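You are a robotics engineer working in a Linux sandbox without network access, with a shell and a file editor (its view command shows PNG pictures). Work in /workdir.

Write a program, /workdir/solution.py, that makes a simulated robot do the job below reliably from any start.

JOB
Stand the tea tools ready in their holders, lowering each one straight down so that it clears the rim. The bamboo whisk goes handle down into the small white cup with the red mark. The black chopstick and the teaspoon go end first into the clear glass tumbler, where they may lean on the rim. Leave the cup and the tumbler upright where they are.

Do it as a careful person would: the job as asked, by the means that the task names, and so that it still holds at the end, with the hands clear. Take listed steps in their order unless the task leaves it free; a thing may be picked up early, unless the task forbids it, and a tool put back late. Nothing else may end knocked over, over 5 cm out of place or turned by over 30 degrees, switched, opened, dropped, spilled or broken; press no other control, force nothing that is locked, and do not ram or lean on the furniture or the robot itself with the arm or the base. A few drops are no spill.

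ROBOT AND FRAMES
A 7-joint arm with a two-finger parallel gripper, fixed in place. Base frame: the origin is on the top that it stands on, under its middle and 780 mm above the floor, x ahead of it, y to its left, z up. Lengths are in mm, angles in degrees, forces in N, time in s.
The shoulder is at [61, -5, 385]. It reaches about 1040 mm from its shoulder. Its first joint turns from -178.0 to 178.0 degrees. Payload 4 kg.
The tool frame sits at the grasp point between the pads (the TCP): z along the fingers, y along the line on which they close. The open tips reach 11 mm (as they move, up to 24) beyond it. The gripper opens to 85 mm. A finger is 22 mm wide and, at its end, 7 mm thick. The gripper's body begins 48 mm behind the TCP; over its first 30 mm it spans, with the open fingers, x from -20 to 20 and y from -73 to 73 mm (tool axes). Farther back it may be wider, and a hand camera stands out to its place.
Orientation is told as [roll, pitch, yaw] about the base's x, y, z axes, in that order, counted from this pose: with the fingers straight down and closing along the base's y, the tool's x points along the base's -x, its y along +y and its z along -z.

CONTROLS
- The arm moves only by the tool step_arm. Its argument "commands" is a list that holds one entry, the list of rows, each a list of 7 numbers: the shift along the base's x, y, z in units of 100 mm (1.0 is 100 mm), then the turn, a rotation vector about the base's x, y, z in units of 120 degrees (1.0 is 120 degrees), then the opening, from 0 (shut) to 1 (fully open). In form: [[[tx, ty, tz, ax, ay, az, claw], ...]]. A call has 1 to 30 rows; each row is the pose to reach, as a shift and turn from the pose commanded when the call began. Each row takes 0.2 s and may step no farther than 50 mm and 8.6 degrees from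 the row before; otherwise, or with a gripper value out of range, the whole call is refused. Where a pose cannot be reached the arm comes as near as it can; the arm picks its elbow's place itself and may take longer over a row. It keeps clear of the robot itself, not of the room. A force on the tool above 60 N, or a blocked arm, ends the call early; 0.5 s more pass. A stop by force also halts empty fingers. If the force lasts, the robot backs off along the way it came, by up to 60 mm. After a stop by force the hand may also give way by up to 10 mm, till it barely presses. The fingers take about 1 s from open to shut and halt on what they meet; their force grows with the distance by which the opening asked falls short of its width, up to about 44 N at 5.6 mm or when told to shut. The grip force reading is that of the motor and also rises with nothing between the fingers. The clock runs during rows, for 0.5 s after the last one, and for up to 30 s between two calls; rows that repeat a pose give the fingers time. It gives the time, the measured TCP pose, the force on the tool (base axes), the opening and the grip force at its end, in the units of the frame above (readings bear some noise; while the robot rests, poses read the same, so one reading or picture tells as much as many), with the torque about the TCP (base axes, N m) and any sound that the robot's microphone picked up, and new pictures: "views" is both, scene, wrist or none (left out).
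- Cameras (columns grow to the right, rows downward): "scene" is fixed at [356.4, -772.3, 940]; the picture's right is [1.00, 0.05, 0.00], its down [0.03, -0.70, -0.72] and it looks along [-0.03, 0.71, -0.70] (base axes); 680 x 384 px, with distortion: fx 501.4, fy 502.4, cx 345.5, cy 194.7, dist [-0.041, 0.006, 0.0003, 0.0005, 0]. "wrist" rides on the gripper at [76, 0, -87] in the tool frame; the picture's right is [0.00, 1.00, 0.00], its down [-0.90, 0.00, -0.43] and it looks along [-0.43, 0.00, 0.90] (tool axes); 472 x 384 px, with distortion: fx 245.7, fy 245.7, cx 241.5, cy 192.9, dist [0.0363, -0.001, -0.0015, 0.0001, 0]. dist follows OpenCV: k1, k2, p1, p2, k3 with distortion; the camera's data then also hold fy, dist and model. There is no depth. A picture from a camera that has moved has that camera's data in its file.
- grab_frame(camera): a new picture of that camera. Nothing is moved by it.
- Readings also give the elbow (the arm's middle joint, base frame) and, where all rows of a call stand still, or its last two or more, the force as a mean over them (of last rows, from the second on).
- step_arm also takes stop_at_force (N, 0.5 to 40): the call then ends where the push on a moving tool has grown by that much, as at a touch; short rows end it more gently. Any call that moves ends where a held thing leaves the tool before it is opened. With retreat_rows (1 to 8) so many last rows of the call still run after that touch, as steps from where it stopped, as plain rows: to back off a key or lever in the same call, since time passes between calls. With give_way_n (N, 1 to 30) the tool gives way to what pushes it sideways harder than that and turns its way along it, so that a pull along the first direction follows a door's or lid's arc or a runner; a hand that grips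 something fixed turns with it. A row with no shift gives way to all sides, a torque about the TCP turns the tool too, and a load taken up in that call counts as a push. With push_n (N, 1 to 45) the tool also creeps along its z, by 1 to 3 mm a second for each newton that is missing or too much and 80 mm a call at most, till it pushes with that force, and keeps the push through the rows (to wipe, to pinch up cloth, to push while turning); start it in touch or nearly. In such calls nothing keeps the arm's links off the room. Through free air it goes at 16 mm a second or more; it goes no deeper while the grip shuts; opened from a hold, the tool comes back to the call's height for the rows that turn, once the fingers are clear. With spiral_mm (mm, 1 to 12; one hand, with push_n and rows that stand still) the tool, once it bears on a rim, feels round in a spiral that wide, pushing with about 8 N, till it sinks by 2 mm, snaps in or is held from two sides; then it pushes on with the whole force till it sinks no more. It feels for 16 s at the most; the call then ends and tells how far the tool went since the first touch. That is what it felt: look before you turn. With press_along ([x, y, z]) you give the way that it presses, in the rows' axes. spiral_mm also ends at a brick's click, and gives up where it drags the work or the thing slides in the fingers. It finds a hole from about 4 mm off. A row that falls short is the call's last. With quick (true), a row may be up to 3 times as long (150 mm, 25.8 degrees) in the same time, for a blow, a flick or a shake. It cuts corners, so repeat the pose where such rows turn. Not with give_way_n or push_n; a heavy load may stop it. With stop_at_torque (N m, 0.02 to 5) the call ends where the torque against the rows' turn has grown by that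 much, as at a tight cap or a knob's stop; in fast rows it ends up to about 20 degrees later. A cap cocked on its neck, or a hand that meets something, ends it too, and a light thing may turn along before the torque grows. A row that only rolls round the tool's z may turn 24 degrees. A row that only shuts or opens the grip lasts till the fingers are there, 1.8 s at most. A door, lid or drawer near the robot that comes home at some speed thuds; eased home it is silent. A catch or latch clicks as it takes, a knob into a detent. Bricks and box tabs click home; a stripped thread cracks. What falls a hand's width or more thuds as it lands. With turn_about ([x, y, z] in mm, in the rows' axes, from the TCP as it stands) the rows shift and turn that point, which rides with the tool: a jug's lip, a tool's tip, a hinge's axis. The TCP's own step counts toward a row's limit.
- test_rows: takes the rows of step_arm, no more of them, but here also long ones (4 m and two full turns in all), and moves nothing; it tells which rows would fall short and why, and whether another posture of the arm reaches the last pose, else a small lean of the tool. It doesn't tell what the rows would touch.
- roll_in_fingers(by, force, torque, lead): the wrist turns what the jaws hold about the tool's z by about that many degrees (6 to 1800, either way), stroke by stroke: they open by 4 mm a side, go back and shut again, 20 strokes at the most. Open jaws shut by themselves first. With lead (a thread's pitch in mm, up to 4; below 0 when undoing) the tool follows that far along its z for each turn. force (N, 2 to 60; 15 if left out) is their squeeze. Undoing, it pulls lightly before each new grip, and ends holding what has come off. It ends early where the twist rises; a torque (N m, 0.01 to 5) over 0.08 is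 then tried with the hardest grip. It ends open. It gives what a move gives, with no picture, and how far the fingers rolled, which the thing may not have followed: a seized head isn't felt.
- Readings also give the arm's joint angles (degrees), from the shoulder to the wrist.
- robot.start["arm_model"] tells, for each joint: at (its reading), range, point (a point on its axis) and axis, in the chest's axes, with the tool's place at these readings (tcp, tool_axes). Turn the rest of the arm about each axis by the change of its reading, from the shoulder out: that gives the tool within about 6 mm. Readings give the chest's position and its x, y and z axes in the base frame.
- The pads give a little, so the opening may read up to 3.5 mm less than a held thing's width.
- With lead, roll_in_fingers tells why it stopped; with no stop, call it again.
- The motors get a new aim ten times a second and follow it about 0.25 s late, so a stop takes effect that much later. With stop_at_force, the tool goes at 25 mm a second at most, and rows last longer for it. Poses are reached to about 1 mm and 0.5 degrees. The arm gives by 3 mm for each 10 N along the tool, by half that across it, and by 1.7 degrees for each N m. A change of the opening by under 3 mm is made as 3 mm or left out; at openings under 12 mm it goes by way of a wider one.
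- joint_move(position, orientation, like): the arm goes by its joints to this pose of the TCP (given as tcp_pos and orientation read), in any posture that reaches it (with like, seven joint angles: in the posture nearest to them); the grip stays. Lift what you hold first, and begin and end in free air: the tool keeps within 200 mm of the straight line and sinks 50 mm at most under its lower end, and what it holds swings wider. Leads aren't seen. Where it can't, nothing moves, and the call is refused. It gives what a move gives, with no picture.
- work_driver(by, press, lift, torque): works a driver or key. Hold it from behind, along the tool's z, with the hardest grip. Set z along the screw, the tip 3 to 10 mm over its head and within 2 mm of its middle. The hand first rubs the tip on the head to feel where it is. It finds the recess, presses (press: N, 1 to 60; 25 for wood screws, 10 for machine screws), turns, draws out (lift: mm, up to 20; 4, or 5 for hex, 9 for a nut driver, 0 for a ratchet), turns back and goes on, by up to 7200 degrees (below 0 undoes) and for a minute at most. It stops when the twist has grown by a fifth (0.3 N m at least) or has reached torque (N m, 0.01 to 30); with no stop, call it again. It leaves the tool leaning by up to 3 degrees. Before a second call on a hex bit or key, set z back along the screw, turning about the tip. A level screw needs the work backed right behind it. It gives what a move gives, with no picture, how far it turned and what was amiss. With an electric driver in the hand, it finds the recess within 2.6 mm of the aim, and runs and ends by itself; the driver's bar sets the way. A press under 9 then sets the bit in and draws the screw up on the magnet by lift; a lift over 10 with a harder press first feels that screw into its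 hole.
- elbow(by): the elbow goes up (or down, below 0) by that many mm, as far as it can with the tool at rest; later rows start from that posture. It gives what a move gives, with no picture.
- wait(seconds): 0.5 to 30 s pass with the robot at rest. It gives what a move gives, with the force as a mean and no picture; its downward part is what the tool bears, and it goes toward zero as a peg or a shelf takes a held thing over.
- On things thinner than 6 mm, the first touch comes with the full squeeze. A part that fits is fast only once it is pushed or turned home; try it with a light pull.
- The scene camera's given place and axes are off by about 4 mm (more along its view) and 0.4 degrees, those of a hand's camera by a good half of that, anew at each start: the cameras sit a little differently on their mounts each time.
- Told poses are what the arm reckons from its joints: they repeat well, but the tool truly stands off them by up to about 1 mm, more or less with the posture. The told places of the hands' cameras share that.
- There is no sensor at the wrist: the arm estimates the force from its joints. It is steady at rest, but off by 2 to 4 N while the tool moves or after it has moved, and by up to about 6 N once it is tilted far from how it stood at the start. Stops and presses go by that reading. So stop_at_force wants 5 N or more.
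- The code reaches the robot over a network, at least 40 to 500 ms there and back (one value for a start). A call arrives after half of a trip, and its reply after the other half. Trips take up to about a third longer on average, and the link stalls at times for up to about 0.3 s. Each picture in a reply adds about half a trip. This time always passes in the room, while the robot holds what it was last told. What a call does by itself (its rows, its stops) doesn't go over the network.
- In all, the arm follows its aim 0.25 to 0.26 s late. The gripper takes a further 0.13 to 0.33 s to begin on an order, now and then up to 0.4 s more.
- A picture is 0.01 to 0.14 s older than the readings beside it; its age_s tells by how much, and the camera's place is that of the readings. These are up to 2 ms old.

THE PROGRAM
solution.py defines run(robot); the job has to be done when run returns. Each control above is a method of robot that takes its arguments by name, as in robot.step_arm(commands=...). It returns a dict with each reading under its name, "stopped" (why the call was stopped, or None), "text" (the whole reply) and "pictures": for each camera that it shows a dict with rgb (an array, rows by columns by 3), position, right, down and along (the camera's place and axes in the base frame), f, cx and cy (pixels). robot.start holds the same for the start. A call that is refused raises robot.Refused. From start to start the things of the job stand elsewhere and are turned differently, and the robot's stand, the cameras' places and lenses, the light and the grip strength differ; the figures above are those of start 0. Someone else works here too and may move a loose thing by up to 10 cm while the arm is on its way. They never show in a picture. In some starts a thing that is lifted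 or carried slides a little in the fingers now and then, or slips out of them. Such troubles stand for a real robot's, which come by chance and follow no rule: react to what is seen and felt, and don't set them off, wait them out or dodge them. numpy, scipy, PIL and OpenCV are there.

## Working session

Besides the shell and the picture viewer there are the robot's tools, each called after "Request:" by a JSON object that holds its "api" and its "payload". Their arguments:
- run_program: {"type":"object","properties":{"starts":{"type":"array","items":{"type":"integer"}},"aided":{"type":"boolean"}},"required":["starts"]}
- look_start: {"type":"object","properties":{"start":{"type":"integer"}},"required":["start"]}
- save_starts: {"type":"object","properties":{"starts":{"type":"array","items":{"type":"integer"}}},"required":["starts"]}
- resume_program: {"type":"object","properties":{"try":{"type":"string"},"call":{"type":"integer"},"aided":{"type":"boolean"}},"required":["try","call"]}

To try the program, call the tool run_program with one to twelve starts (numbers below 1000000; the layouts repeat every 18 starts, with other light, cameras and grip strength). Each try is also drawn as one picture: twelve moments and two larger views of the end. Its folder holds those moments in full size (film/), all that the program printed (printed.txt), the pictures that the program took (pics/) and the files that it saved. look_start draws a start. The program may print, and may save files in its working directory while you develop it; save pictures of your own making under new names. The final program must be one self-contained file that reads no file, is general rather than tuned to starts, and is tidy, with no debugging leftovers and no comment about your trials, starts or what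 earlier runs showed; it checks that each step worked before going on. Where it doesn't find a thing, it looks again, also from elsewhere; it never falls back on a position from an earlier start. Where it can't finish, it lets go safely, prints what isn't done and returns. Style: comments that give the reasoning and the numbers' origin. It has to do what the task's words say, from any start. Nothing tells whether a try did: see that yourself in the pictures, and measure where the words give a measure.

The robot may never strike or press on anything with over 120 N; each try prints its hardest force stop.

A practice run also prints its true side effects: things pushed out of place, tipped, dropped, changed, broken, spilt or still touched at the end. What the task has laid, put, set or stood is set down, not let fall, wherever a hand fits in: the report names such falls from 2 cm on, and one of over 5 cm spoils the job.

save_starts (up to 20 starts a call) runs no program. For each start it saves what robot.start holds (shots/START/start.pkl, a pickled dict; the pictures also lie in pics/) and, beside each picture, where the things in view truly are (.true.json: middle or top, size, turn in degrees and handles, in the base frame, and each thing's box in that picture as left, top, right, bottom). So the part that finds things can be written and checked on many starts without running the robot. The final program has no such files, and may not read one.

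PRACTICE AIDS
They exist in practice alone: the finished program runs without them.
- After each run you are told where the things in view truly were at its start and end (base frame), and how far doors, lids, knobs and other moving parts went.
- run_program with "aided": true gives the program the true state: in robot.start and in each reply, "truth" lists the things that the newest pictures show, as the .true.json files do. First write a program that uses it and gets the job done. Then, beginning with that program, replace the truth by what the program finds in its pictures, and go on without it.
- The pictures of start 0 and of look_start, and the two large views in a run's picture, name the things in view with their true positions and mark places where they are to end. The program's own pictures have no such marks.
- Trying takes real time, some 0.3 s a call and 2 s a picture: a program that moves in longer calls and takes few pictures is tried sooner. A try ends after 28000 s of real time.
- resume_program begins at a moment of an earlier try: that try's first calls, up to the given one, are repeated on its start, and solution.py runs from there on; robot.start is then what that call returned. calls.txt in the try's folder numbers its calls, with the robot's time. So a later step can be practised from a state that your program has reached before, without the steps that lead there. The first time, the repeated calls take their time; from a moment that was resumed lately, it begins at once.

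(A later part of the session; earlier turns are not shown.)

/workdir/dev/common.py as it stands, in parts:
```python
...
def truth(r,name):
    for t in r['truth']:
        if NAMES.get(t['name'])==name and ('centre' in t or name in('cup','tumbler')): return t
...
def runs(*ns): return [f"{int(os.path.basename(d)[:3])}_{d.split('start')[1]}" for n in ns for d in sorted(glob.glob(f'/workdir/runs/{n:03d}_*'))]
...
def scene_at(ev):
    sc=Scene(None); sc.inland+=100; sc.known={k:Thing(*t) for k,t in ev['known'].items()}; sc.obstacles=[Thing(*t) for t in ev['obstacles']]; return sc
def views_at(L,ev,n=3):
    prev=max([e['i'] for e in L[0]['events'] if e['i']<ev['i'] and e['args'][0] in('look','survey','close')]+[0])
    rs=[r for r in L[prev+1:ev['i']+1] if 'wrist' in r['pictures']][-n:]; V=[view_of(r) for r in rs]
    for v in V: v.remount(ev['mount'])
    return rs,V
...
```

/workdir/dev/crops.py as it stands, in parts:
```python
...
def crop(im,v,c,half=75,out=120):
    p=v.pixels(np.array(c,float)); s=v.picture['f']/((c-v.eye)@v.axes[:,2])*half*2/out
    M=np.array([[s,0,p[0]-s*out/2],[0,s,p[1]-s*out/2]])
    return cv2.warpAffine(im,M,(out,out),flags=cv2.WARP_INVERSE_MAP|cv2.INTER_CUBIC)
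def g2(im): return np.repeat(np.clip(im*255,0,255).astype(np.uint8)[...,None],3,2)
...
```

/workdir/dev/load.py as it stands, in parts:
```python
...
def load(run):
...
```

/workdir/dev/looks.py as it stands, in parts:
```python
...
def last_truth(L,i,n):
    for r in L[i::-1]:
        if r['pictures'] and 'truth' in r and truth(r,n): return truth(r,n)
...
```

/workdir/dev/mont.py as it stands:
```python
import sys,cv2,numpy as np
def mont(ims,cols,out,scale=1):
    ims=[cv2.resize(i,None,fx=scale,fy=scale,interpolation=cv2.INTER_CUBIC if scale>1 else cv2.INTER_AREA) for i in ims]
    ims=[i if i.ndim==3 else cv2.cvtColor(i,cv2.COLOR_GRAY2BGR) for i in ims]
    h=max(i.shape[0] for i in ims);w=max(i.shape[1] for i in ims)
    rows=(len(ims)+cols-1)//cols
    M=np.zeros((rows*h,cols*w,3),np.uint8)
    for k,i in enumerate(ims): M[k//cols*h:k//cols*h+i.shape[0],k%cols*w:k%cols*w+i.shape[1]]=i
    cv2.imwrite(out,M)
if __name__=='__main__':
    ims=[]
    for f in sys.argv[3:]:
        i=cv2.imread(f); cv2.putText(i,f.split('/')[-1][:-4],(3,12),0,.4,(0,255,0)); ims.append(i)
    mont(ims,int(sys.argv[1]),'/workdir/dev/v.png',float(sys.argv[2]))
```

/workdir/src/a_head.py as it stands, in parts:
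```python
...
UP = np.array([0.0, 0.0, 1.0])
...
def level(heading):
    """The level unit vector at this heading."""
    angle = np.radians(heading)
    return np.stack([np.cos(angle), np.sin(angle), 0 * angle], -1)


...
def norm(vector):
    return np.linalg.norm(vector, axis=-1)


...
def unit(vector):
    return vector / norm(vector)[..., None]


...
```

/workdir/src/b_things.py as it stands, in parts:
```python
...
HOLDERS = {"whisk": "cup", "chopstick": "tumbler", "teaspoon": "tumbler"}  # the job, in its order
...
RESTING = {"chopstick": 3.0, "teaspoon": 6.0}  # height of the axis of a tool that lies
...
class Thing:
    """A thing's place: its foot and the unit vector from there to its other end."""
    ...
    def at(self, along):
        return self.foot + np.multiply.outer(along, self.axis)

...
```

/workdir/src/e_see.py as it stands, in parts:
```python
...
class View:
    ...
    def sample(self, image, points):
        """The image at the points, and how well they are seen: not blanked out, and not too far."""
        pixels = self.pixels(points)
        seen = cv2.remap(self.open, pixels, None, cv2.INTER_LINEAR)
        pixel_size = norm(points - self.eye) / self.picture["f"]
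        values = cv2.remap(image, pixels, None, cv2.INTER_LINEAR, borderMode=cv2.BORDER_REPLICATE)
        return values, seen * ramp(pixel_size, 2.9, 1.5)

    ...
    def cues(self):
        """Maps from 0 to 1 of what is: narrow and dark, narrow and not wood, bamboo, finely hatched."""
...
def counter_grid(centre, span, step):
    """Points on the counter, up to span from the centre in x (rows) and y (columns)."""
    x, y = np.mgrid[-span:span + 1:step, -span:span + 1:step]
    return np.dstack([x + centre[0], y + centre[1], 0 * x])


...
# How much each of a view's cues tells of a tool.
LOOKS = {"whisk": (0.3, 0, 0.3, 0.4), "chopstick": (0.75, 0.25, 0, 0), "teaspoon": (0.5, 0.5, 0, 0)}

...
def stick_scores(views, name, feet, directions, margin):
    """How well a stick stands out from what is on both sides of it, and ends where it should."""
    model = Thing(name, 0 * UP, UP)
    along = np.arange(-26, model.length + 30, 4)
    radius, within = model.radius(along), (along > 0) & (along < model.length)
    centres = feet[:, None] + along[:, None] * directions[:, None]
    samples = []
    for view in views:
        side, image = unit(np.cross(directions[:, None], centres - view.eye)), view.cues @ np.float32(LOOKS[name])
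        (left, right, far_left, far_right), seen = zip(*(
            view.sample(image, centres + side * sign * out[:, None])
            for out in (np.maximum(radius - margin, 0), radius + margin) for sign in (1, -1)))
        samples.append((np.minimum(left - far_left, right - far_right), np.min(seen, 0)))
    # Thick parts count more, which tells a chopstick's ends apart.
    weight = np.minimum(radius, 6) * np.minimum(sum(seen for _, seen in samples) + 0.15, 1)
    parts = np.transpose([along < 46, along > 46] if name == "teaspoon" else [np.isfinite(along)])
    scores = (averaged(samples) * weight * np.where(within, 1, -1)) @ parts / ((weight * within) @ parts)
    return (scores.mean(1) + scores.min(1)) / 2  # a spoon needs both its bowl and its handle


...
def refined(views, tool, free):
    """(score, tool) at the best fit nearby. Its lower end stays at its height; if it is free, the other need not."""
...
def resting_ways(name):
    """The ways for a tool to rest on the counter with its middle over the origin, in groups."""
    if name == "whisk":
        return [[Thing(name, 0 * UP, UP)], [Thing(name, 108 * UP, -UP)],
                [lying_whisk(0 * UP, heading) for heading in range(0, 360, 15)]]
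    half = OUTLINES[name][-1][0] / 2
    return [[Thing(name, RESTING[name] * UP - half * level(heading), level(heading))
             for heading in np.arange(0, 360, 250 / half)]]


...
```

```bash
cd /workdir; for s in 33 37 46 49; do echo == $s; grep -v -E 'above|placed|open' runs/012_start$s/notes.txt | cut -c1-150; done
```

```text
== 33
33 t45 survey 13 [-0.5 -0.2 -4.2  0.   0.  -0.1] <tumbl 362,-106,46 t0 h-180> <cup 692,254,22 t0 h-180> <whisk 440,-28,54 t0 h-180> <chops 340,-28,3 t
40 t78 look whisk 0.16 <whisk 441,-29,54 t0 h-180>
49 t91 look cup 0.94 <cup 692,254,22 t0 h-180>
50 t92 plan cost 2.0 flip 0 along 95 hand [0. 0. 0.] to [692. 254. 105.   0.   0.   0.] final [0. 0.]
54 t100 close 100 0.26 [-1.5  0.7 -0. ] 1.00
56 t101 close 45 0.25 [-0.8  1.3 -0. ] 1.00
58 t106 grip 58.00 | w 57.6 F 0.6
63 t121 touch -0.30 | w 57.6 F 0.9
76 t139 look whisk 0.21 <whisk 693,252,59 t2 h156>
85 t154 look chopstick 0.40 <chops 341,-28,3 t90 h-135>
91 t163 look tumbler 0.94 <tumbl 362,-106,46 t0 h-180>
92 t164 plan cost 3.8 flip 0 along 136 hand [-135.   20.    0.] to [ 356. -129.  156. -105.  -70.    0.] final [ 9. 34.]
97 t177 close 100 0.46 [-0.  0. -0.] 1.00
99 t178 close 45 0.53 [ 0.  -0.1 -0. ] 1.00
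101 t185 touch -0.11 | w 22.0 F 0.5
103 t188 grip 5.86 | w 5.5 F 0.2
108 t203 touch 0.71 | w 5.5 F -1.6
123 t230 look chopstick 0.55 <chops 327,-86,102 t38 h-29>
131 t241 look teaspoon 0.35 <teasp 508,-58,6 t90 h-135>
140 t253 look tumbler 0.86 <tumbl 362,-106,46 t0 h-180>
141 t254 plan cost 9.3 flip 0 along 104 hand [ 45. -20.   0.] to [ 360. -109.  123.   60.   70.    0.] final [-10.   0.]
146 t267 close 100 0.34 [ 0.1 -0.1 -0. ] 1.00
148 t268 close 45 0.30 [ 0.4 -0.4  0. ] 1.00
150 t275 touch -0.11 | w 24.0 F 0.9
152 t278 grip 7.86 | w 8.4 F 0.1
157 t293 touch -1.69 | w 8.4 F 0.8
170 t314 look teaspoon 0.05 <teasp 378,-205,6 t90 h40>
178 t325 look tumbler 0.79 <tumbl 362,-106,46 t0 h-180>
184 t334 look whisk 0.13 <whisk 693,252,59 t0 h172>
218 t383 survey 13 [-0.4 -0.3 -4.5 -0.   0.  -0.1] <tumbl 362,-106,46 t0 h-180> <cup 692,254,22 t0 h-180> <whisk 693,252,59 t2 h156> <chops 327,-86,10
224 t404 look whisk 0.14 <whisk 692,252,59 t1 h157>
230 t413 look whisk 0.16 <whisk 693,251,59 t2 h100>
238 t429 look chopstick 0.56 <chops 327,-86,102 t39 h-30>
246 t441 look teaspoon 0.05 <teasp 408,-105,6 t90 h-43>
254 t451 look tumbler 0.71 <tumbl 362,-106,46 t0 h-180>
== 37
34 t64 survey 13 [-0.5  2.  -2.9 -0.1  0.  -0.1] <tumbl 368,-188,46 t0 h-180> <cup 448,140,22 t0 h-180> <whisk 507,8,54 t0 h-180> <chops 339,-25,3 t90
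41 t100 look whisk 0.44 <whisk 507,9,54 t0 h-180>
50 t115 look cup 0.98 <cup 448,138,22 t0 h-180>
50 t115 plan cost 0.4 flip 0 along 95 hand [0. 0. 0.] to [448. 138. 105. -30.   0.   0.] final [0. 0.]
54 t124 close 100 0.37 [ 0.6 -0.6 -0. ] 1.00
56 t127 close 45 0.40 [ 0.4 -0.7 -0. ] 1.00
58 t133 grip 58.00 | w 57.1 F -2.8
62 t147 touch 0.30 | w 57.1 F -1.3
73 t167 look whisk 0.44 <whisk 446,137,59 t1 h-2>
82 t184 look chopstick 0.54 <chops 340,-24,3 t90 h-135>
90 t198 look tumbler 0.92 <tumbl 368,-188,46 t0 h-180>
90 t198 plan cost 2.8 flip 0 along 136 hand [-135.   20.    0.] to [ 356. -208.  156. -120.  -70.    0.] final [-0. 35.]
94 t211 close 100 0.48 [ 0. -0.  0.] 1.00
96 t213 close 45 0.52 [ 0. -0. -0.] 1.00
98 t220 touch 0.09 | w 22.1 F 0.4
100 t224 grip 5.86 | w 5.5 F 0.2
105 t241 touch 2.41 | w 5.5 F 1.2
118 t271 look chopstick 0.59 <chops 334,-166,101 t39 h-29>
124 t283 look teaspoon 0.33 <teasp 459,-55,6 t90 h-37>
131 t298 look tumbler 0.82 <tumbl 368,-188,46 t0 h-180>
132 t301 plan cost 10.5 flip 0 along 104 hand [-37.  10.   0.] to [ 354. -213.  119. -120.  -80.    0.] final [0. 0.]
136 t313 close 100 0.17 [-1.6 -2.2  0. ] 1.00
138 t316 close 45 0.20 [0.1 0.2 0. ] 1.00
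140 t323 touch 0.05 | w 24.0 F 0.3
142 t327 grip 7.86 | w 8.8 F 0.4
148 t350 touch 1.75 | w 8.8 F -1.1
160 t374 look teaspoon 0.03 <teasp 452,-325,6 t90 h-121>
166 t385 look tumbler 0.67 <tumbl 368,-188,46 t0 h-180>
173 t399 look whisk 0.33 <whisk 446,138,59 t1 h115>
182 t421 look chopstick 0.54 <chops 334,-164,102 t39 h-29>
191 t436 look teaspoon 0.05 <teasp 552,-399,6 t90 h150>
200 t451 look tumbler 0.67 <tumbl 368,-188,46 t0 h-180>
== 46
33 t42 survey 13 [-0.2 -0.7 -1.2 -0.   0.  -0. ] <tumbl 394,-102,46 t0 h-180> <cup 666,244,22 t0 h-180> <whisk 503,70,54 t0 h-180> <chops 343,-7,3 t90
40 t74 look whisk 0.46 <whisk 502,69,54 t0 h-180>
48 t86 look cup 0.85 <cup 668,244,22 t0 h-180>
48 t86 plan cost 2.9 flip 0 along 95 hand [0. 0. 0.] to [668. 244. 105.   0.   0.   0.] final [0. 0.]
52 t93 close 100 0.47 [ 1.3 -0.4  0. ] 1.00
54 t94 close 45 0.51 [ 1.2  0.5 -0. ] 1.00
56 t99 grip 58.00 | w 57.6 F 0.4
61 t117 touch -0.20 | w 57.6 F -0.5
73 t133 look whisk 0.43 <whisk 667,244,59 t1 h116>
80 t143 look chopstick 0.52 <chops 343,-7,3 t90 h-131>
88 t153 look tumbler 1.06 <tumbl 394,-102,46 t0 h-180>
89 t154 plan cost 4.7 flip 0 along 136 hand [-131.   20.    0.] to [ 388. -125.  156. -105.  -70.    0.] final [ 9. 34.]
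94 t170 close 100 0.48 [-0.3  0.3  0. ] 1.00
96 t172 close 45 0.55 [-0.  0.  0.] 1.00
98 t178 touch 0.09 | w 22.1 F 1.6
100 t180 grip 5.86 | w 5.6 F 1.3
105 t196 touch 3.81 | w 5.6 F 2.6
121 t223 look chopstick 0.59 <chops 359,-81,102 t38 h-30>
129 t233 look teaspoon 0.35 <teasp 530,-11,6 t90 h45>
137 t243 look tumbler 0.90 <tumbl 394,-102,46 t0 h-180>
137 t243 plan cost 12.6 flip 0 along 104 hand [45. 10.  0.] to [ 376. -134.  119. -120.  -80.    0.] final [0. 0.]
142 t254 close 100 0.16 [ 0.1 -0.1  0. ] 1.00
144 t256 close 45 0.16 [ 0.9 -0.9  0. ] 1.00
146 t262 touch -0.25 | w 23.7 F 1.2
148 t264 grip 7.86 | w 8.3 F 0.5
154 t286 touch -1.85 | w 8.3 F 2.4
168 t306 look teaspoon 0.05 <teasp 310,33,6 t90 h-139>
177 t316 look tumbler 0.75 <tumbl 394,-102,46 t0 h-180>
183 t327 look whisk 0.40 <whisk 667,243,59 t1 h56>
190 t338 look chopstick 0.53 <chops 360,-78,102 t38 h-30>
199 t348 look teaspoon 0.07 <teasp 364,-91,6 t90 h67>
207 t358 look tumbler 0.75 <tumbl 394,-104,46 t0 h-180>
== 49
34 t43 survey 13 [ 1.  -1.4  1.3  0.1 -0.   0. ] <tumbl 470,106,46 t0 h-180> <cup 744,416,22 t0 h-180> <whisk 673,212,54 t0 h-180> <chops 423,33,3 t90
41 t74 look whisk 0.42 <whisk 674,211,54 t0 h-180>
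47 t82 look cup 0.99 <cup 748,418,22 t0 h-180>
47 t82 plan cost 15.0 flip 0 along 95 hand [20. 40. 17.] to [745. 419. 104. -45.  40.  17.] final [0. 0.]
51 t88 close 100 0.39 [-0.5  0.1  0. ] 1.00
53 t89 close 45 0.48 [-0.5 -0.2  0. ] 1.00
55 t94 grip 58.00 | w 55.9 F 2.1
60 t109 touch 0.84 | w 55.9 F 2.5
72 t128 look whisk 0.37 <whisk 749,416,59 t0 h-63>
81 t143 look chopstick 0.58 <chops 423,32,3 t90 h-45>
89 t153 look tumbler 0.96 <tumbl 470,106,46 t0 h-180>
89 t153 plan cost 5.2 flip 1 along 124 hand [135.  30.   0.] to [462. 137. 149. 105. -60.   0.] final [ -8. -34.]
93 t163 close 100 0.41 [0.5 0.5 0. ] 1.00
95 t164 close 45 0.42 [0.3 0.3 0. ] 1.00
97 t170 touch -0.08 | w 22.4 F 3.5
99 t173 grip 5.44 | w 4.7 F 2.0
104 t188 touch 0.56 | w 4.7 F 1.2
117 t210 look chopstick 0.41 <chops 431,104,101 t141 h-173>
123 t218 look teaspoon 0.32 <teasp 584,183,6 t90 h155>
129 t226 look tumbler 0.83 <tumbl 472,106,46 t0 h-180>
129 t226 plan cost 16.9 flip 0 along 104 hand [-25. -10.   5.] to [472.  77. 119.  90.  80.   0.] final [0. 0.]
134 t238 close 100 0.16 [-0.3 -0.8 -0. ] 1.00
136 t239 close 45 0.16 [-1.  -2.4  0. ] 1.00
138 t245 touch 1.03 | w 24.4 F 1.9
140 t248 grip 7.86 | w 0.0 F 3.9
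140 t248 SETBACK the fingers did not get a good hold of it
152 t265 look teaspoon 0.33 <teasp 582,178,6 t90 h160>
160 t274 look tumbler 0.83 <tumbl 470,106,46 t0 h-180>
160 t274 plan cost 19.3 flip 1 along 80 hand [-20.  40. -15.] to [469. 108. 108. 105. -50.   0.] final [0. 0.]
164 t284 close 100 0.21 [-1.4 -5.6  0. ] 0.99
166 t285 close 45 0.11 [ 0.6  1.  -0. ] 0.98
166 t285 SETBACK it is no longer where it was
176 t299 look teaspoon 0.26 <teasp 635,148,6 t90 h160>
183 t309 look tumbler 0.88 <tumbl 472,106,46 t0 h-180>
184 t310 plan cost 17.3 flip 1 along 80 hand [-20.  50.   0.] to [472. 107. 113. 105. -40.   0.] final [0. 0.]
188 t319 close 100 0.30 [-0.2 -0.5 -0. ] 1.00
190 t320 close 45 0.27 [1.  2.2 0. ] 1.00
192 t326 touch 0.15 | w 22.4 F 1.6
194 t329 grip 6.00 | w 6.5 F 2.8
196 t332 SETBACK the move ended early (stopped in row 9: the held thing left 
207 t349 look teaspoon 0.14 <teasp 633,160,6 t90 h158>
240 t394 survey 13 [ 0.6 -1.3  1.1  0.1  0.   0.1] <tumbl 472,106,46 t0 h-180> <cup 748,418,22 t0 h-180> <whisk 749,416,59 t0 h-63> <chops 431,104,101
249 t412 look teaspoon 0.04 <teasp 225,-535,6 t90 h120>
255 t420 look teaspoon 0.05 <teasp 298,-619,6 t90 h-172>
261 t431 SETBACK the move ended early (out of reach)
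263 t433 SETBACK the move ended early (stopped in row 4: the arm was blocked 
265 t437 SETBACK the move ended early (out of reach)
267 t440 SETBACK the move ended early (stopped in row 5: the arm was blocked 
269 t444 SETBACK the move ended early (out of reach)
271 t449 SETBACK the move ended early (out of reach)
271 t449 look teaspoon 0.11 <teasp 403,-517,6 t90 h83>
278 t458 look teaspoon 0.05 <teasp 264,-608,6 t90 h166>
278 t458 SETBACK the teaspoon is nowhere to be seen
286 t476 look whisk 0.35 <whisk 750,416,59 t1 h-54>
294 t489 look chopstick 0.46 <chops 431,105,102 t141 h-173>
300 t499 look teaspoon 0.15 <teasp 632,160,6 t90 h159>
332 t543 survey 13 [ 0.7 -1.   1.1  0.1  0.   0. ] <tumbl 472,106,46 t0 h-180> <cup 748,418,22 t0 h-180> <whisk 750,416,59 t1 h-54> <chops 431,105,102
340 t563 look teaspoon 0.04 <teasp 226,-534,6 t90 h119>
341 t567 SETBACK the move ended early (stopped in row 17: the force on the to
342 t569 SETBACK the move ended early (stopped in row 5: the force on the too
343 t571 SETBACK the move ended early (out of reach)
344 t573 SETBACK the move ended early (stopped in row 7: the arm was blocked;
345 t576 SETBACK the move ended early (stopped in row 9: the arm was blocked 
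347 t579 SETBACK the move ended early (stopped in row 5: the force on the too
349 t583 SETBACK the move ended early (stopped in row 13: the force on the to
350 t587 SETBACK the move ended early (stopped in row 13: the arm was blocked
352 t590 SETBACK the move ended early (stopped in row 9: the arm was blocked 
353 t594 SETBACK the move ended early (stopped in row 10: the arm was blocked
355 t597 SETBACK the move ended early (out of reach)
356 t599 SETBACK the move ended early (stopped in row 6: the force on the too
357 t601 SETBACK the move ended early (stopped in row 6: the force on the too
358 t603 SETBACK the move ended early (out of reach)
359 t604 SETBACK the move ended early (stopped in row 6: the force on the too
360 t607 SETBACK the move ended early (stopped in row 8: the arm was blocked 
361 t610 SETBACK the move ended early (stopped in row 10: the arm was blocked
362 t612 SETBACK the move ended early (stopped in row 5: the arm was blocked 
362 t612 look teaspoon 0 <teasp 759,-261,6 t90 h170>
368 t621 look teaspoon 0.08 <teasp 213,-388,6 t90 h-135>
375 t630 look teaspoon 0.03 <teasp 230,-500,6 t90 h-140>
375 t630 SETBACK the teaspoon is nowhere to be seen
```

View /workdir/runs/012_start49/film.png

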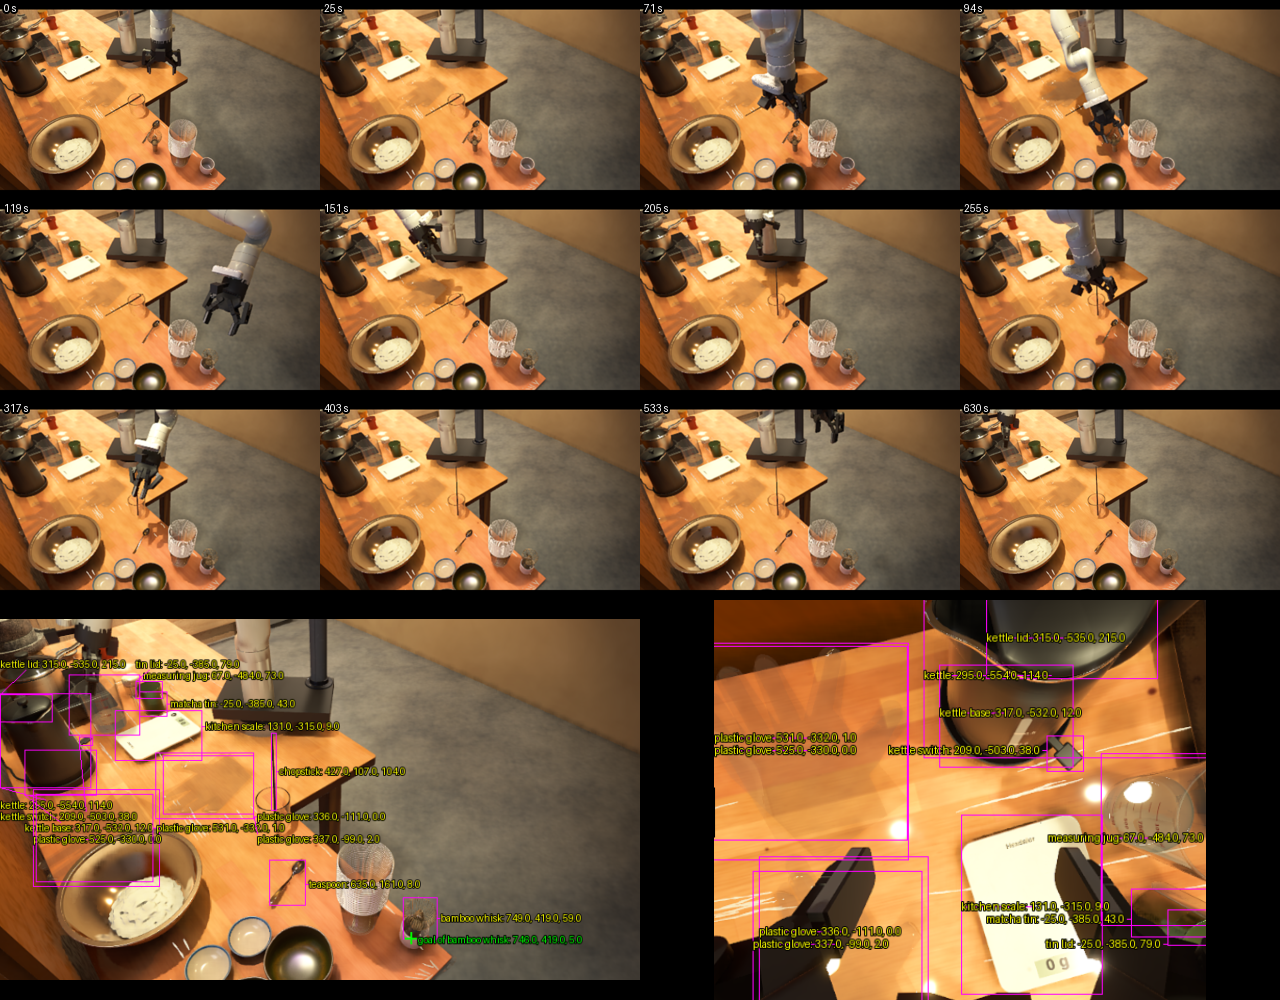

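```bash
cd /workdir/dev; cat > calls.py <<'EOF'
from load import *
L=load(sys.argv[1])
for rng in sys.argv[2:]:
  a,b=map(int,rng.split('-'))
  for r in L[a:b+1]: print(r['i'],r['call'][:5],np.round(r['tcp_pos']).astype(int),np.round(r['orientation']).astype(int),'F',np.round(r['contact_force']).astype(int),'w',r['opening'],'q',np.round(r['joint angles']).astype(int),'el',np.round(r['elbow']).astype(int),(r.get('stopped') or '')[15:70])
EOF
python3 calls.py 12_49 255-272 340-347
```

```text
255 grab_ [ 268 -655  272] [   0    0 -166] F [-1  0 -1] w 84.8 q [-69  62  15  28 -13  90  90] el [ 187 -350  580] 
256 elbow [ 268 -655  273] [   0    0 -166] F [-1  0 -1] w 85.3 q [-69  62  15  28 -13  90  90] el [ 187 -350  581] 
257 step_ [ 348 -464  273] [   0    0 -150] F [0 0 1] w 85.3 q [-51  38  13  77  -9  65  95] el [ 221 -207  714] 
258 grab_ [ 348 -464  273] [   0    0 -150] F [0 0 1] w 85.3 q [-51  38  13  77  -9  65  95] el [ 221 -207  714] 
259 step_ [ 328 -640  266] [   0   25 -164] F [-1 -1  0] w 84.8 q [-77  63   4  32 -28  88  96] el [ 138 -368  573] 
260 grab_ [ 328 -640  266] [   0   25 -164] F [-1 -1  0] w 84.8 q [-77  63   4  32 -28  88  96] el [ 138 -368  573] 
261 step_ [ 438 -515  270] [  1   1 174] F [-31  27 -15] w 85.3 q [-47  51  16  54 -13  76  55] el [ 277 -244  650] 
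262 elbow [ 438 -516  270] [  1   1 174] F [-32  27 -14] w 85.3 q [-47  51  16  54 -13  76  55] el [ 277 -244  650] 
263 step_ [ 431 -502  286] [ -3  -4 176] F [2 0 6] w 85.3 q [-48  54  16  45 -12  88  55] el [ 284 -256  634] 4: the arm was blocked (hand on something outside); the
264 elbow [ 430 -498  285] [ -5  -4 175] F [-4  6  3] w 85.3 q [-48  55  16  43 -13  90  54] el [ 284 -261  627] 
265 step_ [ 475 -450  277] [ -2   1 134] F [-15  37  -7] w 85.3 q [-38  48  23  60 -20  75  13] el [ 302 -197  667] 
266 elbow [ 474 -450  277] [ -1   1 134] F [-15  40  -8] w 85.3 q [-42  47  15  60 -13  74   9] el [ 287 -209  671] 
267 step_ [ 451 -458  296] [ -1  -3 134] F [-4  6  6] w 85.3 q [-44  48  15  54 -12  82  10] el [ 283 -221  665] 5: the arm was blocked (hand on something outside); the
268 elbow [ 453 -452  295] [ -1  -7 133] F [0 3 2] w 85.3 q [-44  51  15  48 -12  89   8] el [ 292 -233  648] 
269 step_ [ 516 -485  264] [-3 22 92] F [-22  25   5] w 84.0 q [-24  46  32  74 -13  47 -37] el [ 337 -129  674] 
270 elbow [ 517 -485  264] [-3 22 92] F [-26  27   6] w 84.0 q [-34  44  11  73   9  46 -51] el [ 297 -169  689] 
271 step_ [ 282 -558  268] [   2   24 -168] F [1 1 0] w 85.3 q [-100   53  -44   68   11   64   79] el [  -7 -326  642] 
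272 elbow [ 283 -558  268] [   2   24 -168] F [-1  2 -2] w 85.3 q [-86  46 -12  69 -17  65  97] el [  73 -302  677] 
340 grab_ [ 107 -500  267] [  0  25 178] F [-1 -1  0] w 85.3 q [-104   36   -6   88  -24   61  110] el [  -4 -240  725] 
341 step_ [ 607 -386  261] [   1   26 -176] F [ 9  6 -6] w 84.0 q [-47  44  -6  75 -21  45  60] el [ 254 -218  688] 17: the force on the tool passed its limit at 70 N (the
342 step_ [ 589 -401  269] [   0   24 -176] F [0 1 1] w 84.8 q [-48  44  -5  72 -19  50  59] el [ 252 -221  687] 5: the force on the tool passed its limit at 60 N (the 
343 step_ [ 666 -340  268] [ -1  29 150] F [-22   8   5] w 85.3 q [-22  41  13  80 -19  31  15] el [ 316 -111  700] 
344 step_ [ 619 -302  308] [ -2  -1 150] F [-1  0 -1] w 84.8 q [-26  51   9  46  -9  85   3] el [ 350 -150  651] 7: the arm was blocked; the commanded pose is now the m
345 step_ [ 678 -269  316] [ -3   4 111] F [0 0 3] w 85.3 q [-18  53  17  41 -13  83 -40] el [ 377 -110  638] 9: the arm was blocked (hand on something outside); the
346 elbow [ 676 -269  315] [ -2   3 111] F [1 1 0] w 85.3 q [-19  54  16  38 -13  85 -40] el [ 381 -114  632] 
347 step_ [ 676 -275  311] [ -1   7 112] F [ 0  0 -1] w 84.8 q [-16  52  18  45 -11  79 -39] el [376 -97 645] 5: the force on the tool passed its limit at 62 N (the 
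```

```bash
cd /workdir/dev; export OMP_NUM_THREADS=1 OPENBLAS_NUM_THREADS=1; cat > show.py <<'EOF'
"""show.py name half run:i ... : crops with cues around the truth"""
from looks import *
rows=[]; n=sys.argv[1]; half=int(sys.argv[2])
for w in sys.argv[3:]:
    run,i=w.split(':'); L=load(run); ev=[e for e in L[0]['events'] if e['i']==int(i) and e['args'][0] in('look','close')][0]; rs,V=views_at(L,ev)
    t=last_truth(L,rs[-1]['i'],n); c=np.array(t['centre'],float) if t else Thing(*ev['known'][n]).middle; print(w,t and {k:t[k] for k in t if k not in('box','name')})
    rows.append(np.hstack([crop(im,v,c,out=140,half=half) for v in V for im in (v.picture['rgb'][:,:,::-1],g2(v.cues[...,0+2*(n=='whisk')]),g2(v.cues[...,1+2*(n=='whisk')]))]))
mont(rows,1,'v.png')
EOF
python3 show.py teaspoon 85 12_49:123 12_49:176 12_49:207 12_49:300 12_49:136 12_46:144 | cut -c1-250; python3 calls.py 12_49 136-141 192-197; python3 - <<'EOF'
import pickle,numpy as np
LAY=pickle.load(open('layouts.pkl','rb'))
for s in range(18):
    d={t['name']:np.array(t.get('centre',t.get('top')))[:2] for t in LAY[s].values()}
    a=d.get('tumbler',np.array([370,-93])); b=d['sake cup']; 
    f=lambda p:round(np.linalg.norm(p-a-np.clip((p-a)@(b-a)/((b-a)@(b-a)),0,1)*(b-a)))
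    print(s,a,b,[f(d[n]) for n in('bamboo whisk','chopstick','teaspoon')],end=' | ')
EOF
```

```text
12_49:123 {'centre': [583.0, 185.0, 7.0], 'size': [140.0, 29.0, 14.0], 'yaw': 155.0, 'tilt': 0, 'foot_top_z': [0.0, 14.0], 'handles': [[601.0, 177.0, 7.0]]}
12_49:176 {'centre': [634.0, 150.0, 7.0], 'size': [140.0, 29.0, 14.0], 'yaw': 160.0, 'tilt': 0, 'foot_top_z': [0.0, 14.0], 'handles': [[653.0, 143.0, 7.0]]}
12_49:207 {'centre': [635.0, 161.0, 8.0], 'size': [140.0, 29.0, 14.0], 'yaw': 157.0, 'tilt': 176, 'foot_top_z': [-3.0, 19.0], 'handles': [[652.0, 153.0, 9.0]]}
12_49:300 {'centre': [635.0, 161.0, 8.0], 'size': [140.0, 29.0, 14.0], 'yaw': 157.0, 'tilt': 176, 'foot_top_z': [-3.0, 19.0], 'handles': [[652.0, 153.0, 9.0]]}
12_49:136 {'centre': [583.0, 185.0, 7.0], 'size': [140.0, 29.0, 14.0], 'yaw': 155.0, 'tilt': 0, 'foot_top_z': [0.0, 14.0], 'handles': [[601.0, 177.0, 7.0]]}
12_46:144 {'centre': [529.0, -11.0, 7.0], 'size': [140.0, 29.0, 14.0], 'yaw': 44.0, 'tilt': 0, 'foot_top_z': [0.0, 14.0], 'handles': [[515.0, -25.0, 7.0]]}
136 grab_ [617 164  71] [ -5 -10 156] F [ 0 -1  2] w 24.4 q [ 22  63  23  71 -35  59 -14] el [410 138 573] 
137 step_ [616 162  35] [ -5 -10 156] F [-1  0  3] w 24.4 q [ 22  66  23  71 -37  56 -12] el [420 140 551] 
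138 step_ [616 162  26] [ -5 -10 156] F [0 0 2] w 24.4 q [ 22  67  22  70 -37  56 -12] el [423 140 545] 18: the force on the tool changed by as much as was ask
139 step_ [616 162  27] [ -5 -10 156] F [0 0 1] w 24.4 q [ 22  67  22  70 -37  56 -12] el [423 140 545] 
140 step_ [617 163  28] [ -5 -10 156] F [ 3 -1  4] w 0.0 q [ 22  67  22  70 -37  56 -12] el [423 140 546] 
141 step_ [616 162  27] [ -5 -10 156] F [1 0 2] w 23.9 q [ 22  67  22  71 -37  56 -12] el [423 139 546] 
192 step_ [606 161  24] [  0  50 160] F [1 2 2] w 22.4 q [  73   86   53  110   12  -15 -100] el [189 400 413] 16: the force on the tool changed by as much as was ask
193 step_ [607 161  24] [  0  50 160] F [1 2 1] w 22.4 q [  73   86   53  110   12  -15 -100] el [189 400 413] 
194 step_ [607 161  25] [  0  50 160] F [3 1 3] w 6.5 q [  73   85   53  110   12  -15 -100] el [189 400 413] 
195 step_ [607 161  55] [  0  50 160] F [ 1  1 -1] w 6.5 q [ 73  81  54 112  14 -14 -98] el [189 396 447] 
196 step_ [579 112 153] [  0  39 175] F [ 2 -1  2] w 0.0 q [ 58  54  55 127  41 -30 -81] el [248 290 625] 9: the held thing left the tool; the commanded pose is 
197 step_ [580 112 153] [  0  39 175] F [0 1 1] w 22.1 q [ 58  54  55 127  41 -30 -81] el [248 289 626] 
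0 [370 -93] [485. 163.] [72, 36, 129] | 1 [ 370. -190.] [450. 135.] [87, 69, 56] | 2 [ 371. -125.] [833. 115.] [106, 101, 45] | 3 [ 401. -134.] [738. 274.] [41, 124, 5] | 4 [ 260. -286.] [ 669. -316.] [26, 147, 109] | 5 [ 355. -155.] [721. 217.] [89, 77, 20] | 6 [ 357. -155.] [765. 174.] [51, 132, 27] | 7 [ 392. -126.] [649. 310.] [4, 82, 78] | 8 [ 368. -168.] [700. 256.] [63, 134, 42] | 9 [ 405. -119.] [740. 213.] [101, 111, 6] | 10 [ 393. -103.] [667. 243.] [21, 100, 50] | 11 [ 369. -154.] [734. 195.] [124, 138, 7] | 12 [407. -36.] [670. 247.] [33, 96, 98] | 13 [470. 109.] [746. 419.] [82, 89, 34] | 14 [ 390. -153.] [672. 269.] [39, 112, 2] | 15 [ 362. -105.] [692. 253.] [5, 69, 75] | 16 [ 350. -151.] [640. 301.] [6, 76, 26] | 17 [ 375. -119.] [667. 348.] [31, 67, 91] | 
```

View /workdir/dev/v.png

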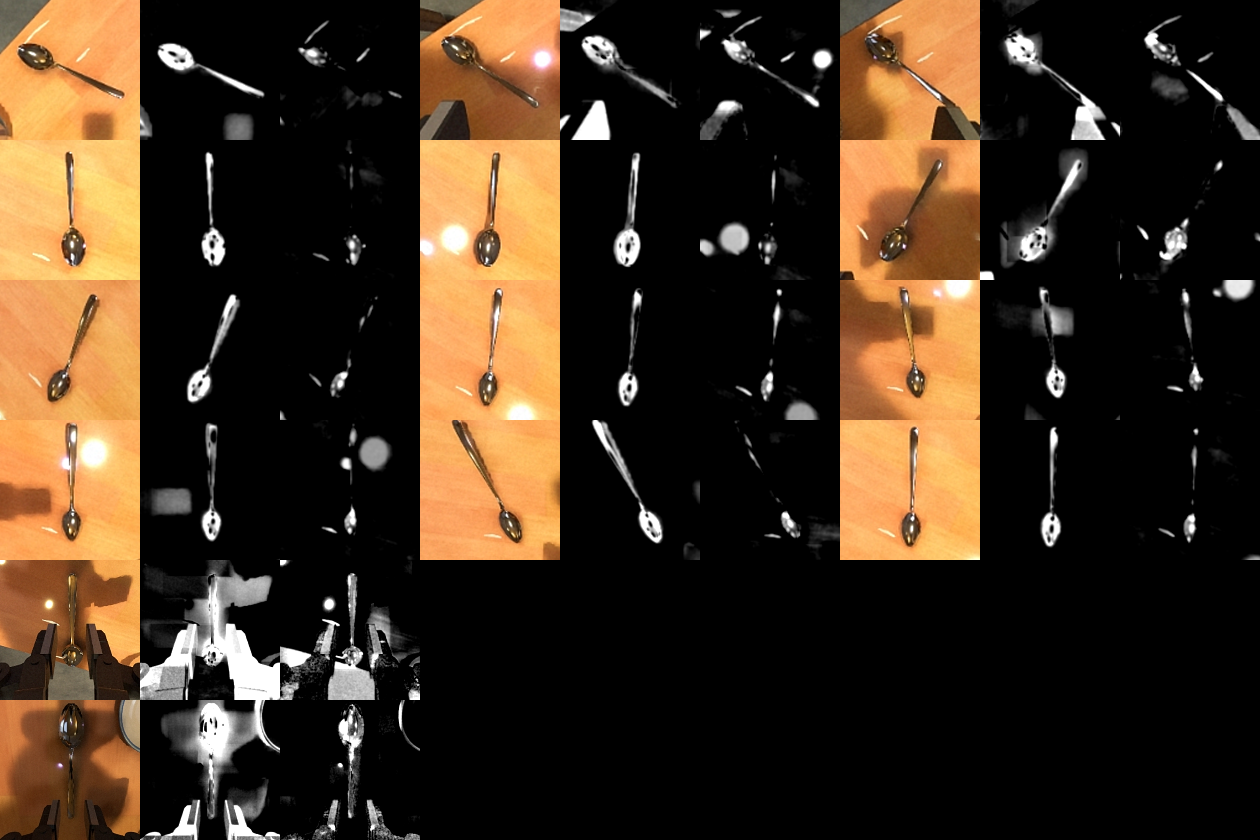

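```bash
cd /workdir; export OMP_NUM_THREADS=1 OPENBLAS_NUM_THREADS=1; cat > /tmp/e1.py <<'EOF'
import sys; sys.path.insert(0,'dev'); from sub import *
sub('e_see.py','for out in (np.maximum(radius - margin, 0), radius + margin)','for out in (np.clip(radius - margin, 0, INNER), radius + margin)')
sub('e_see.py','''LOOKS = {''','''INNER = 8
LOOKS = {''')
sub('e_see.py','''    return [[Thing(name, RESTING[name] * UP - half * level(heading), level(heading))
             for heading in np.arange(0, 360, 250 / half)]]
''','''    lies = [(RESTING[name], 0)] + [(2, 0.12)] * (name == "teaspoon")  # on its face, a spoon sticks its handle up
    return [[Thing(name, height * UP - half * level(heading), unit(level(heading) + slope * UP))
             for heading in np.arange(0, 360, 250 / half)] for height, slope in lies]
''')
EOF
python3 /tmp/e1.py; cd dev; cat > spoon.py <<'EOF'
from looks import *
import common
D=[];C=[]
for run in runs(10,12):
    L=load(run); k=0
    for ev in L[0]['events']:
        a=ev['args']
        if a[0]=='look' and a[1] in HOLDERS: cur=a[1]
        if a[0]=='look' and a[1]=='teaspoon':
            rs,V=views_at(L,ev); k+=1
            if V and k<6:
                t=last_truth(L,ev['i'],'teaspoon'); D.append((f"{run}:{ev['i']}",V,scene_at(ev),np.array(t['centre'],float)))
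        if a[0]=='close' and cur=='teaspoon':
            rs,V=views_at(L,ev); t=last_truth(L,ev['i'],'teaspoon'); th=Thing(*ev['known']['teaspoon']); C.append((f"{run}:{ev['i']}",V,th,norm(th.middle-t['centre'])<10))
for inner,looks in eval(sys.argv[1]):
    common.INNER=inner; LOOKS['teaspoon']=looks; T=[];F=[];E=[]
    for key,V,sc,c in D:
        fits=sc.fits(V,'teaspoon',counter_grid(c,200,2))
        if c[2]<20: s,f=max([(s,f) for s,f in fits if norm(f.middle-c)<14]+[(0,fits[0][1])],key=lambda x:x[0]); T.append(s); E.append(f"{norm((f.middle-c)[:2]):.0f}{'i'*int(f.axis[2]>.05)}")
        F.append(max([s for s,f in fits if c[2]>20 or norm(f.middle-c)>110]+[0]))
    CT=[];CF=[]
    for key,V,th,ok in C:
        (CT if ok else CF).append(refined(V,th,False)[0])
        if ok: CF+=[refined(V,replace(th,foot=th.foot+d*np.cross(th.axis,UP)),False)[0] for d in(-45,45)]
    p=lambda l:' '.join(f'{x*100:.0f}' for x in l)
    print(inner,looks,'\n true',p(T),'err',*E,'\n false',p(sorted(F)[-6:]),'\n close',p(sorted(CT)[:8]),'false',p(sorted(CF)[-6:]),flush=True)
EOF
python3 spoon.py "[(99,(.5,.5,0,0)),(8,(.5,.5,0,0)),(6,(.5,.5,0,0))]" > o1.txt & python3 spoon.py "[(8,(.7,.3,0,0)),(8,(.45,.35,0,.2)),(8,(.35,.3,0,.35))]" > o2.txt; wait; cat o1.txt o2.txt
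```

```text
99 (0.5, 0.5, 0, 0) 
 true 35 30 27 34 27 35 33 35 32 33 26 14 0 err 1 1 1 1 0 2 2 1 3 2 2 4i 283 
 false 5 5 6 6 6 8 
 close 9 16 16 16 17 20 21 22 false 3 3 4 5 5 11
8 (0.5, 0.5, 0, 0) 
 true 36 32 29 35 29 36 35 39 34 37 28 22 0 err 1 1 0 1 1 2 2 1 3 3 2 5 283 
 false 7 7 7 7 7 9 
 close 9 16 18 18 20 21 22 22 false 3 3 4 5 5 11
6 (0.5, 0.5, 0, 0) 
 true 37 33 29 36 30 36 37 39 35 37 28 24 0 err 1 0 1 2 2 2 2 1 3 2 2 4 283 
 false 7 8 8 8 8 9 
 close 9 16 17 19 21 21 22 23 false 3 3 4 5 5 11
8 (0.7, 0.3, 0, 0) 
 true 41 38 31 43 33 37 41 39 37 41 33 24 0 err 1 0 1 1 1 2 2 1 3 3 2 4 283 
 false 8 8 8 9 9 10 
 close 9 13 14 15 16 19 19 21 false 3 3 4 5 7 24
8 (0.45, 0.35, 0, 0.2) 
 true 40 36 32 39 35 38 40 40 35 40 32 27 0 err 1 1 1 0 1 2 3 1 3 3 3 4 283 
 false 7 8 8 10 10 11 
 close 10 17 19 19 20 20 23 23 false 2 3 3 4 5 12
8 (0.35, 0.3, 0, 0.35) 
 true 40 37 33 39 37 39 41 40 35 39 32 29 0 err 1 1 1 0 0 1 3 1 3 4 3 4 283 
 false 11 12 13 14 14 15 
 close 10 17 19 20 21 21 21 26 false 2 3 3 3 5 20
```

```bash
cd /workdir; export OMP_NUM_THREADS=1 OPENBLAS_NUM_THREADS=1; cat > /tmp/e1.py <<'EOF'
import sys; sys.path.insert(0,'dev'); from sub import *
sub('e_see.py','INNER = 8\n','')
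sub('e_see.py','''for out in (np.clip(radius - margin, 0, INNER), radius + margin)''','for out in (inner, radius + margin)')
sub('e_see.py','''    centres = feet[:, None] + along[:, None] * directions[:, None]
    samples''','''    inner = np.clip(radius - margin, 0, 7)  # the edge of a spoon's bowl may mirror the wood
    centres = feet[:, None] + along[:, None] * directions[:, None]
    samples''')
sub('e_see.py','"teaspoon": (0.5, 0.5, 0, 0)','"teaspoon": (0.45, 0.35, 0, 0.2)')
EOF
python3 /tmp/e1.py; cd dev; cat > close.py <<'EOF'
from looks import *
for run in runs(*map(int,sys.argv[1:])):
    L=load(run); k=0
    for ev in L[0]['events']:
        a=ev['args']
        if a[0]=='look' and a[1] in HOLDERS: cur=a[1]
        if a[0]=='close' and cur!='whisk':
            rs,V=views_at(L,ev); t=truth(rs[-1],cur); th=Thing(*ev['known'][cur]); out=[]
            for d in (0,-80,-45,45,80):
                h=replace(th,foot=th.at(d)); s,f=refined(V,h,False); out.append(f"{s:.2f}/{(f.middle-h.middle)@h.axis:3.0f}")
            vis=V[0].sample(V[0].hue,th.at(np.arange(-40,th.length+41,10))[None])[1][0]
            print(f"{run}:{ev['i']}",cur[:5],a[1],'moved' if t and norm(th.middle-t['centre'])>10 else '',*out,''.join('#' if x>.5 else '.' for x in vis))
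EOF
python3 close.py 10 12
```

```text
10_54:154 chops 100  0.47/  1 0.36/ 14 0.46/ 46 0.46/-45 0.46/-79 ...#############################
10_54:156 chops 45 moved 0.01/-34 0.08/-24 0.08/-62 0.01/-60 0.14/ 27 ......##########################
10_54:176 chops 100  0.50/ -0 0.40/ 42 0.50/ 45 0.50/-45 0.31/-45 ......##########################
10_54:178 chops 45  0.47/  2 0.47/-21 0.41/ -7 0.47/-43 0.31/-17 ........########################
10_54:224 teasp 100  0.36/ -5 0.05/-27 0.36/ 41 0.36/-50 0.04/ -6 #######################
10_54:226 teasp 45  0.28/ -6 0.20/ 31 0.19/ 13 0.17/-22 0.10/-29 #######################
10_56:92 chops 100  0.47/  0 0.45/ 27 0.45/ -8 0.47/-45 0.47/-80 ....############################
10_56:94 chops 45  0.54/  2 0.43/ -7 0.47/  6 0.54/-43 0.54/-78 ........########################
10_56:136 chops 100  0.39/  0 0.37/-11 0.40/  4 0.39/-48 0.38/-76 ################################
10_56:138 chops 45  0.50/  1 0.49/-11 0.47/ -7 0.50/-44 0.50/-79 .....###########################
10_56:188 teasp 100  0.26/ -5 0.07/  3 0.27/ 43 0.18/-26 0.12/-46 #######################
10_56:190 teasp 45  0.17/  2 0.19/  0 0.08/  3 0.16/-35 0.08/-37 #######################
10_59:93 chops 100  0.45/  0 0.35/  9 0.35/-25 0.45/-45 0.45/-79 ...#############################
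10_59:95 chops 45  0.48/  2 0.53/-35 0.44/-33 0.47/-42 0.35/ 29 ......##########################
10_59:142 teasp 100  0.34/  3 0.05/ 18 0.34/ 48 0.34/-42 0.13/ -3 ####################...
10_59:144 teasp 45  0.20/ 10 0.22/-15 0.13/ 22 0.22/-34 0.08/ -4 ######################.
12_33:97 chops 100  0.46/  0 0.30/ 18 0.46/ 45 0.46/-45 0.46/-80 ################################
12_33:99 chops 45  0.53/  1 0.40/ 34 0.53/ 46 0.53/-44 0.53/-79 ...############################.
12_33:146 teasp 100  0.37/  1 0.07/-28 0.36/ 46 0.37/-43 0.10/ -8 #######################
12_33:148 teasp 45  0.32/ -7 0.06/-27 0.12/  2 0.22/-40 0.10/-39 #######################
12_37:94 chops 100  0.48/ -0 0.36/ 56 0.48/ 45 0.48/-45 0.35/-48 ################################
12_37:96 chops 45  0.53/  3 0.40/ 31 0.53/ 48 0.52/-42 0.41/-45 ....###########################.
12_37:136 teasp 100  0.25/ -1 0.22/ 76 0.25/ 44 0.25/-46 0.06/ -7 .######################
12_37:138 teasp 45  0.23/ -1 0.05/-16 0.23/ 44 0.23/-46 0.07/  0 ...####################
12_46:94 chops 100  0.48/ -3 0.38/ -6 0.48/ 42 0.48/-48 0.48/-83 ################################
12_46:96 chops 45  0.55/ -2 0.45/ -9 0.55/ 43 0.55/-46 0.37/-21 ....###########################.
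12_46:142 teasp 100  0.19/ -2 0.08/ 30 0.11/ 12 0.16/-40 0.09/ -2 #######################
12_46:144 teasp 45  0.19/ -1 0.03/-18 0.13/ 12 0.19/-47 0.11/ 31 ..#####################
12_49:93 chops 100  0.41/  2 0.32/-35 0.27/-29 0.41/-43 0.41/-78 .###############################
12_49:95 chops 45  0.42/  1 0.32/ -3 0.42/ 46 0.42/-44 0.35/-45 .....###########################
12_49:134 teasp 100  0.22/ 13 0.07/ -1 0.10/  3 0.22/-28 0.07/-13 #######################
12_49:136 teasp 45  0.18/ -7 0.17/ 30 0.05/ 20 0.17/-11 0.18/-45 #######################
12_49:164 teasp 100  0.10/ -4 0.20/ 32 0.24/ -2 0.07/  7 0.07/-27 ..............#########
12_49:166 teasp 45 moved 0.12/-32 0.21/ 24 0.20/-10 0.12/ -3 0.06/  2 .............##########
12_49:188 teasp 100  0.36/ -1 0.18/  5 0.20/ 28 0.19/ -9 0.11/-20 ..#####################
12_49:190 teasp 45  0.26/ 14 0.23/  4 0.29/-10 0.16/ -5 0.07/ -8 ...####################
```

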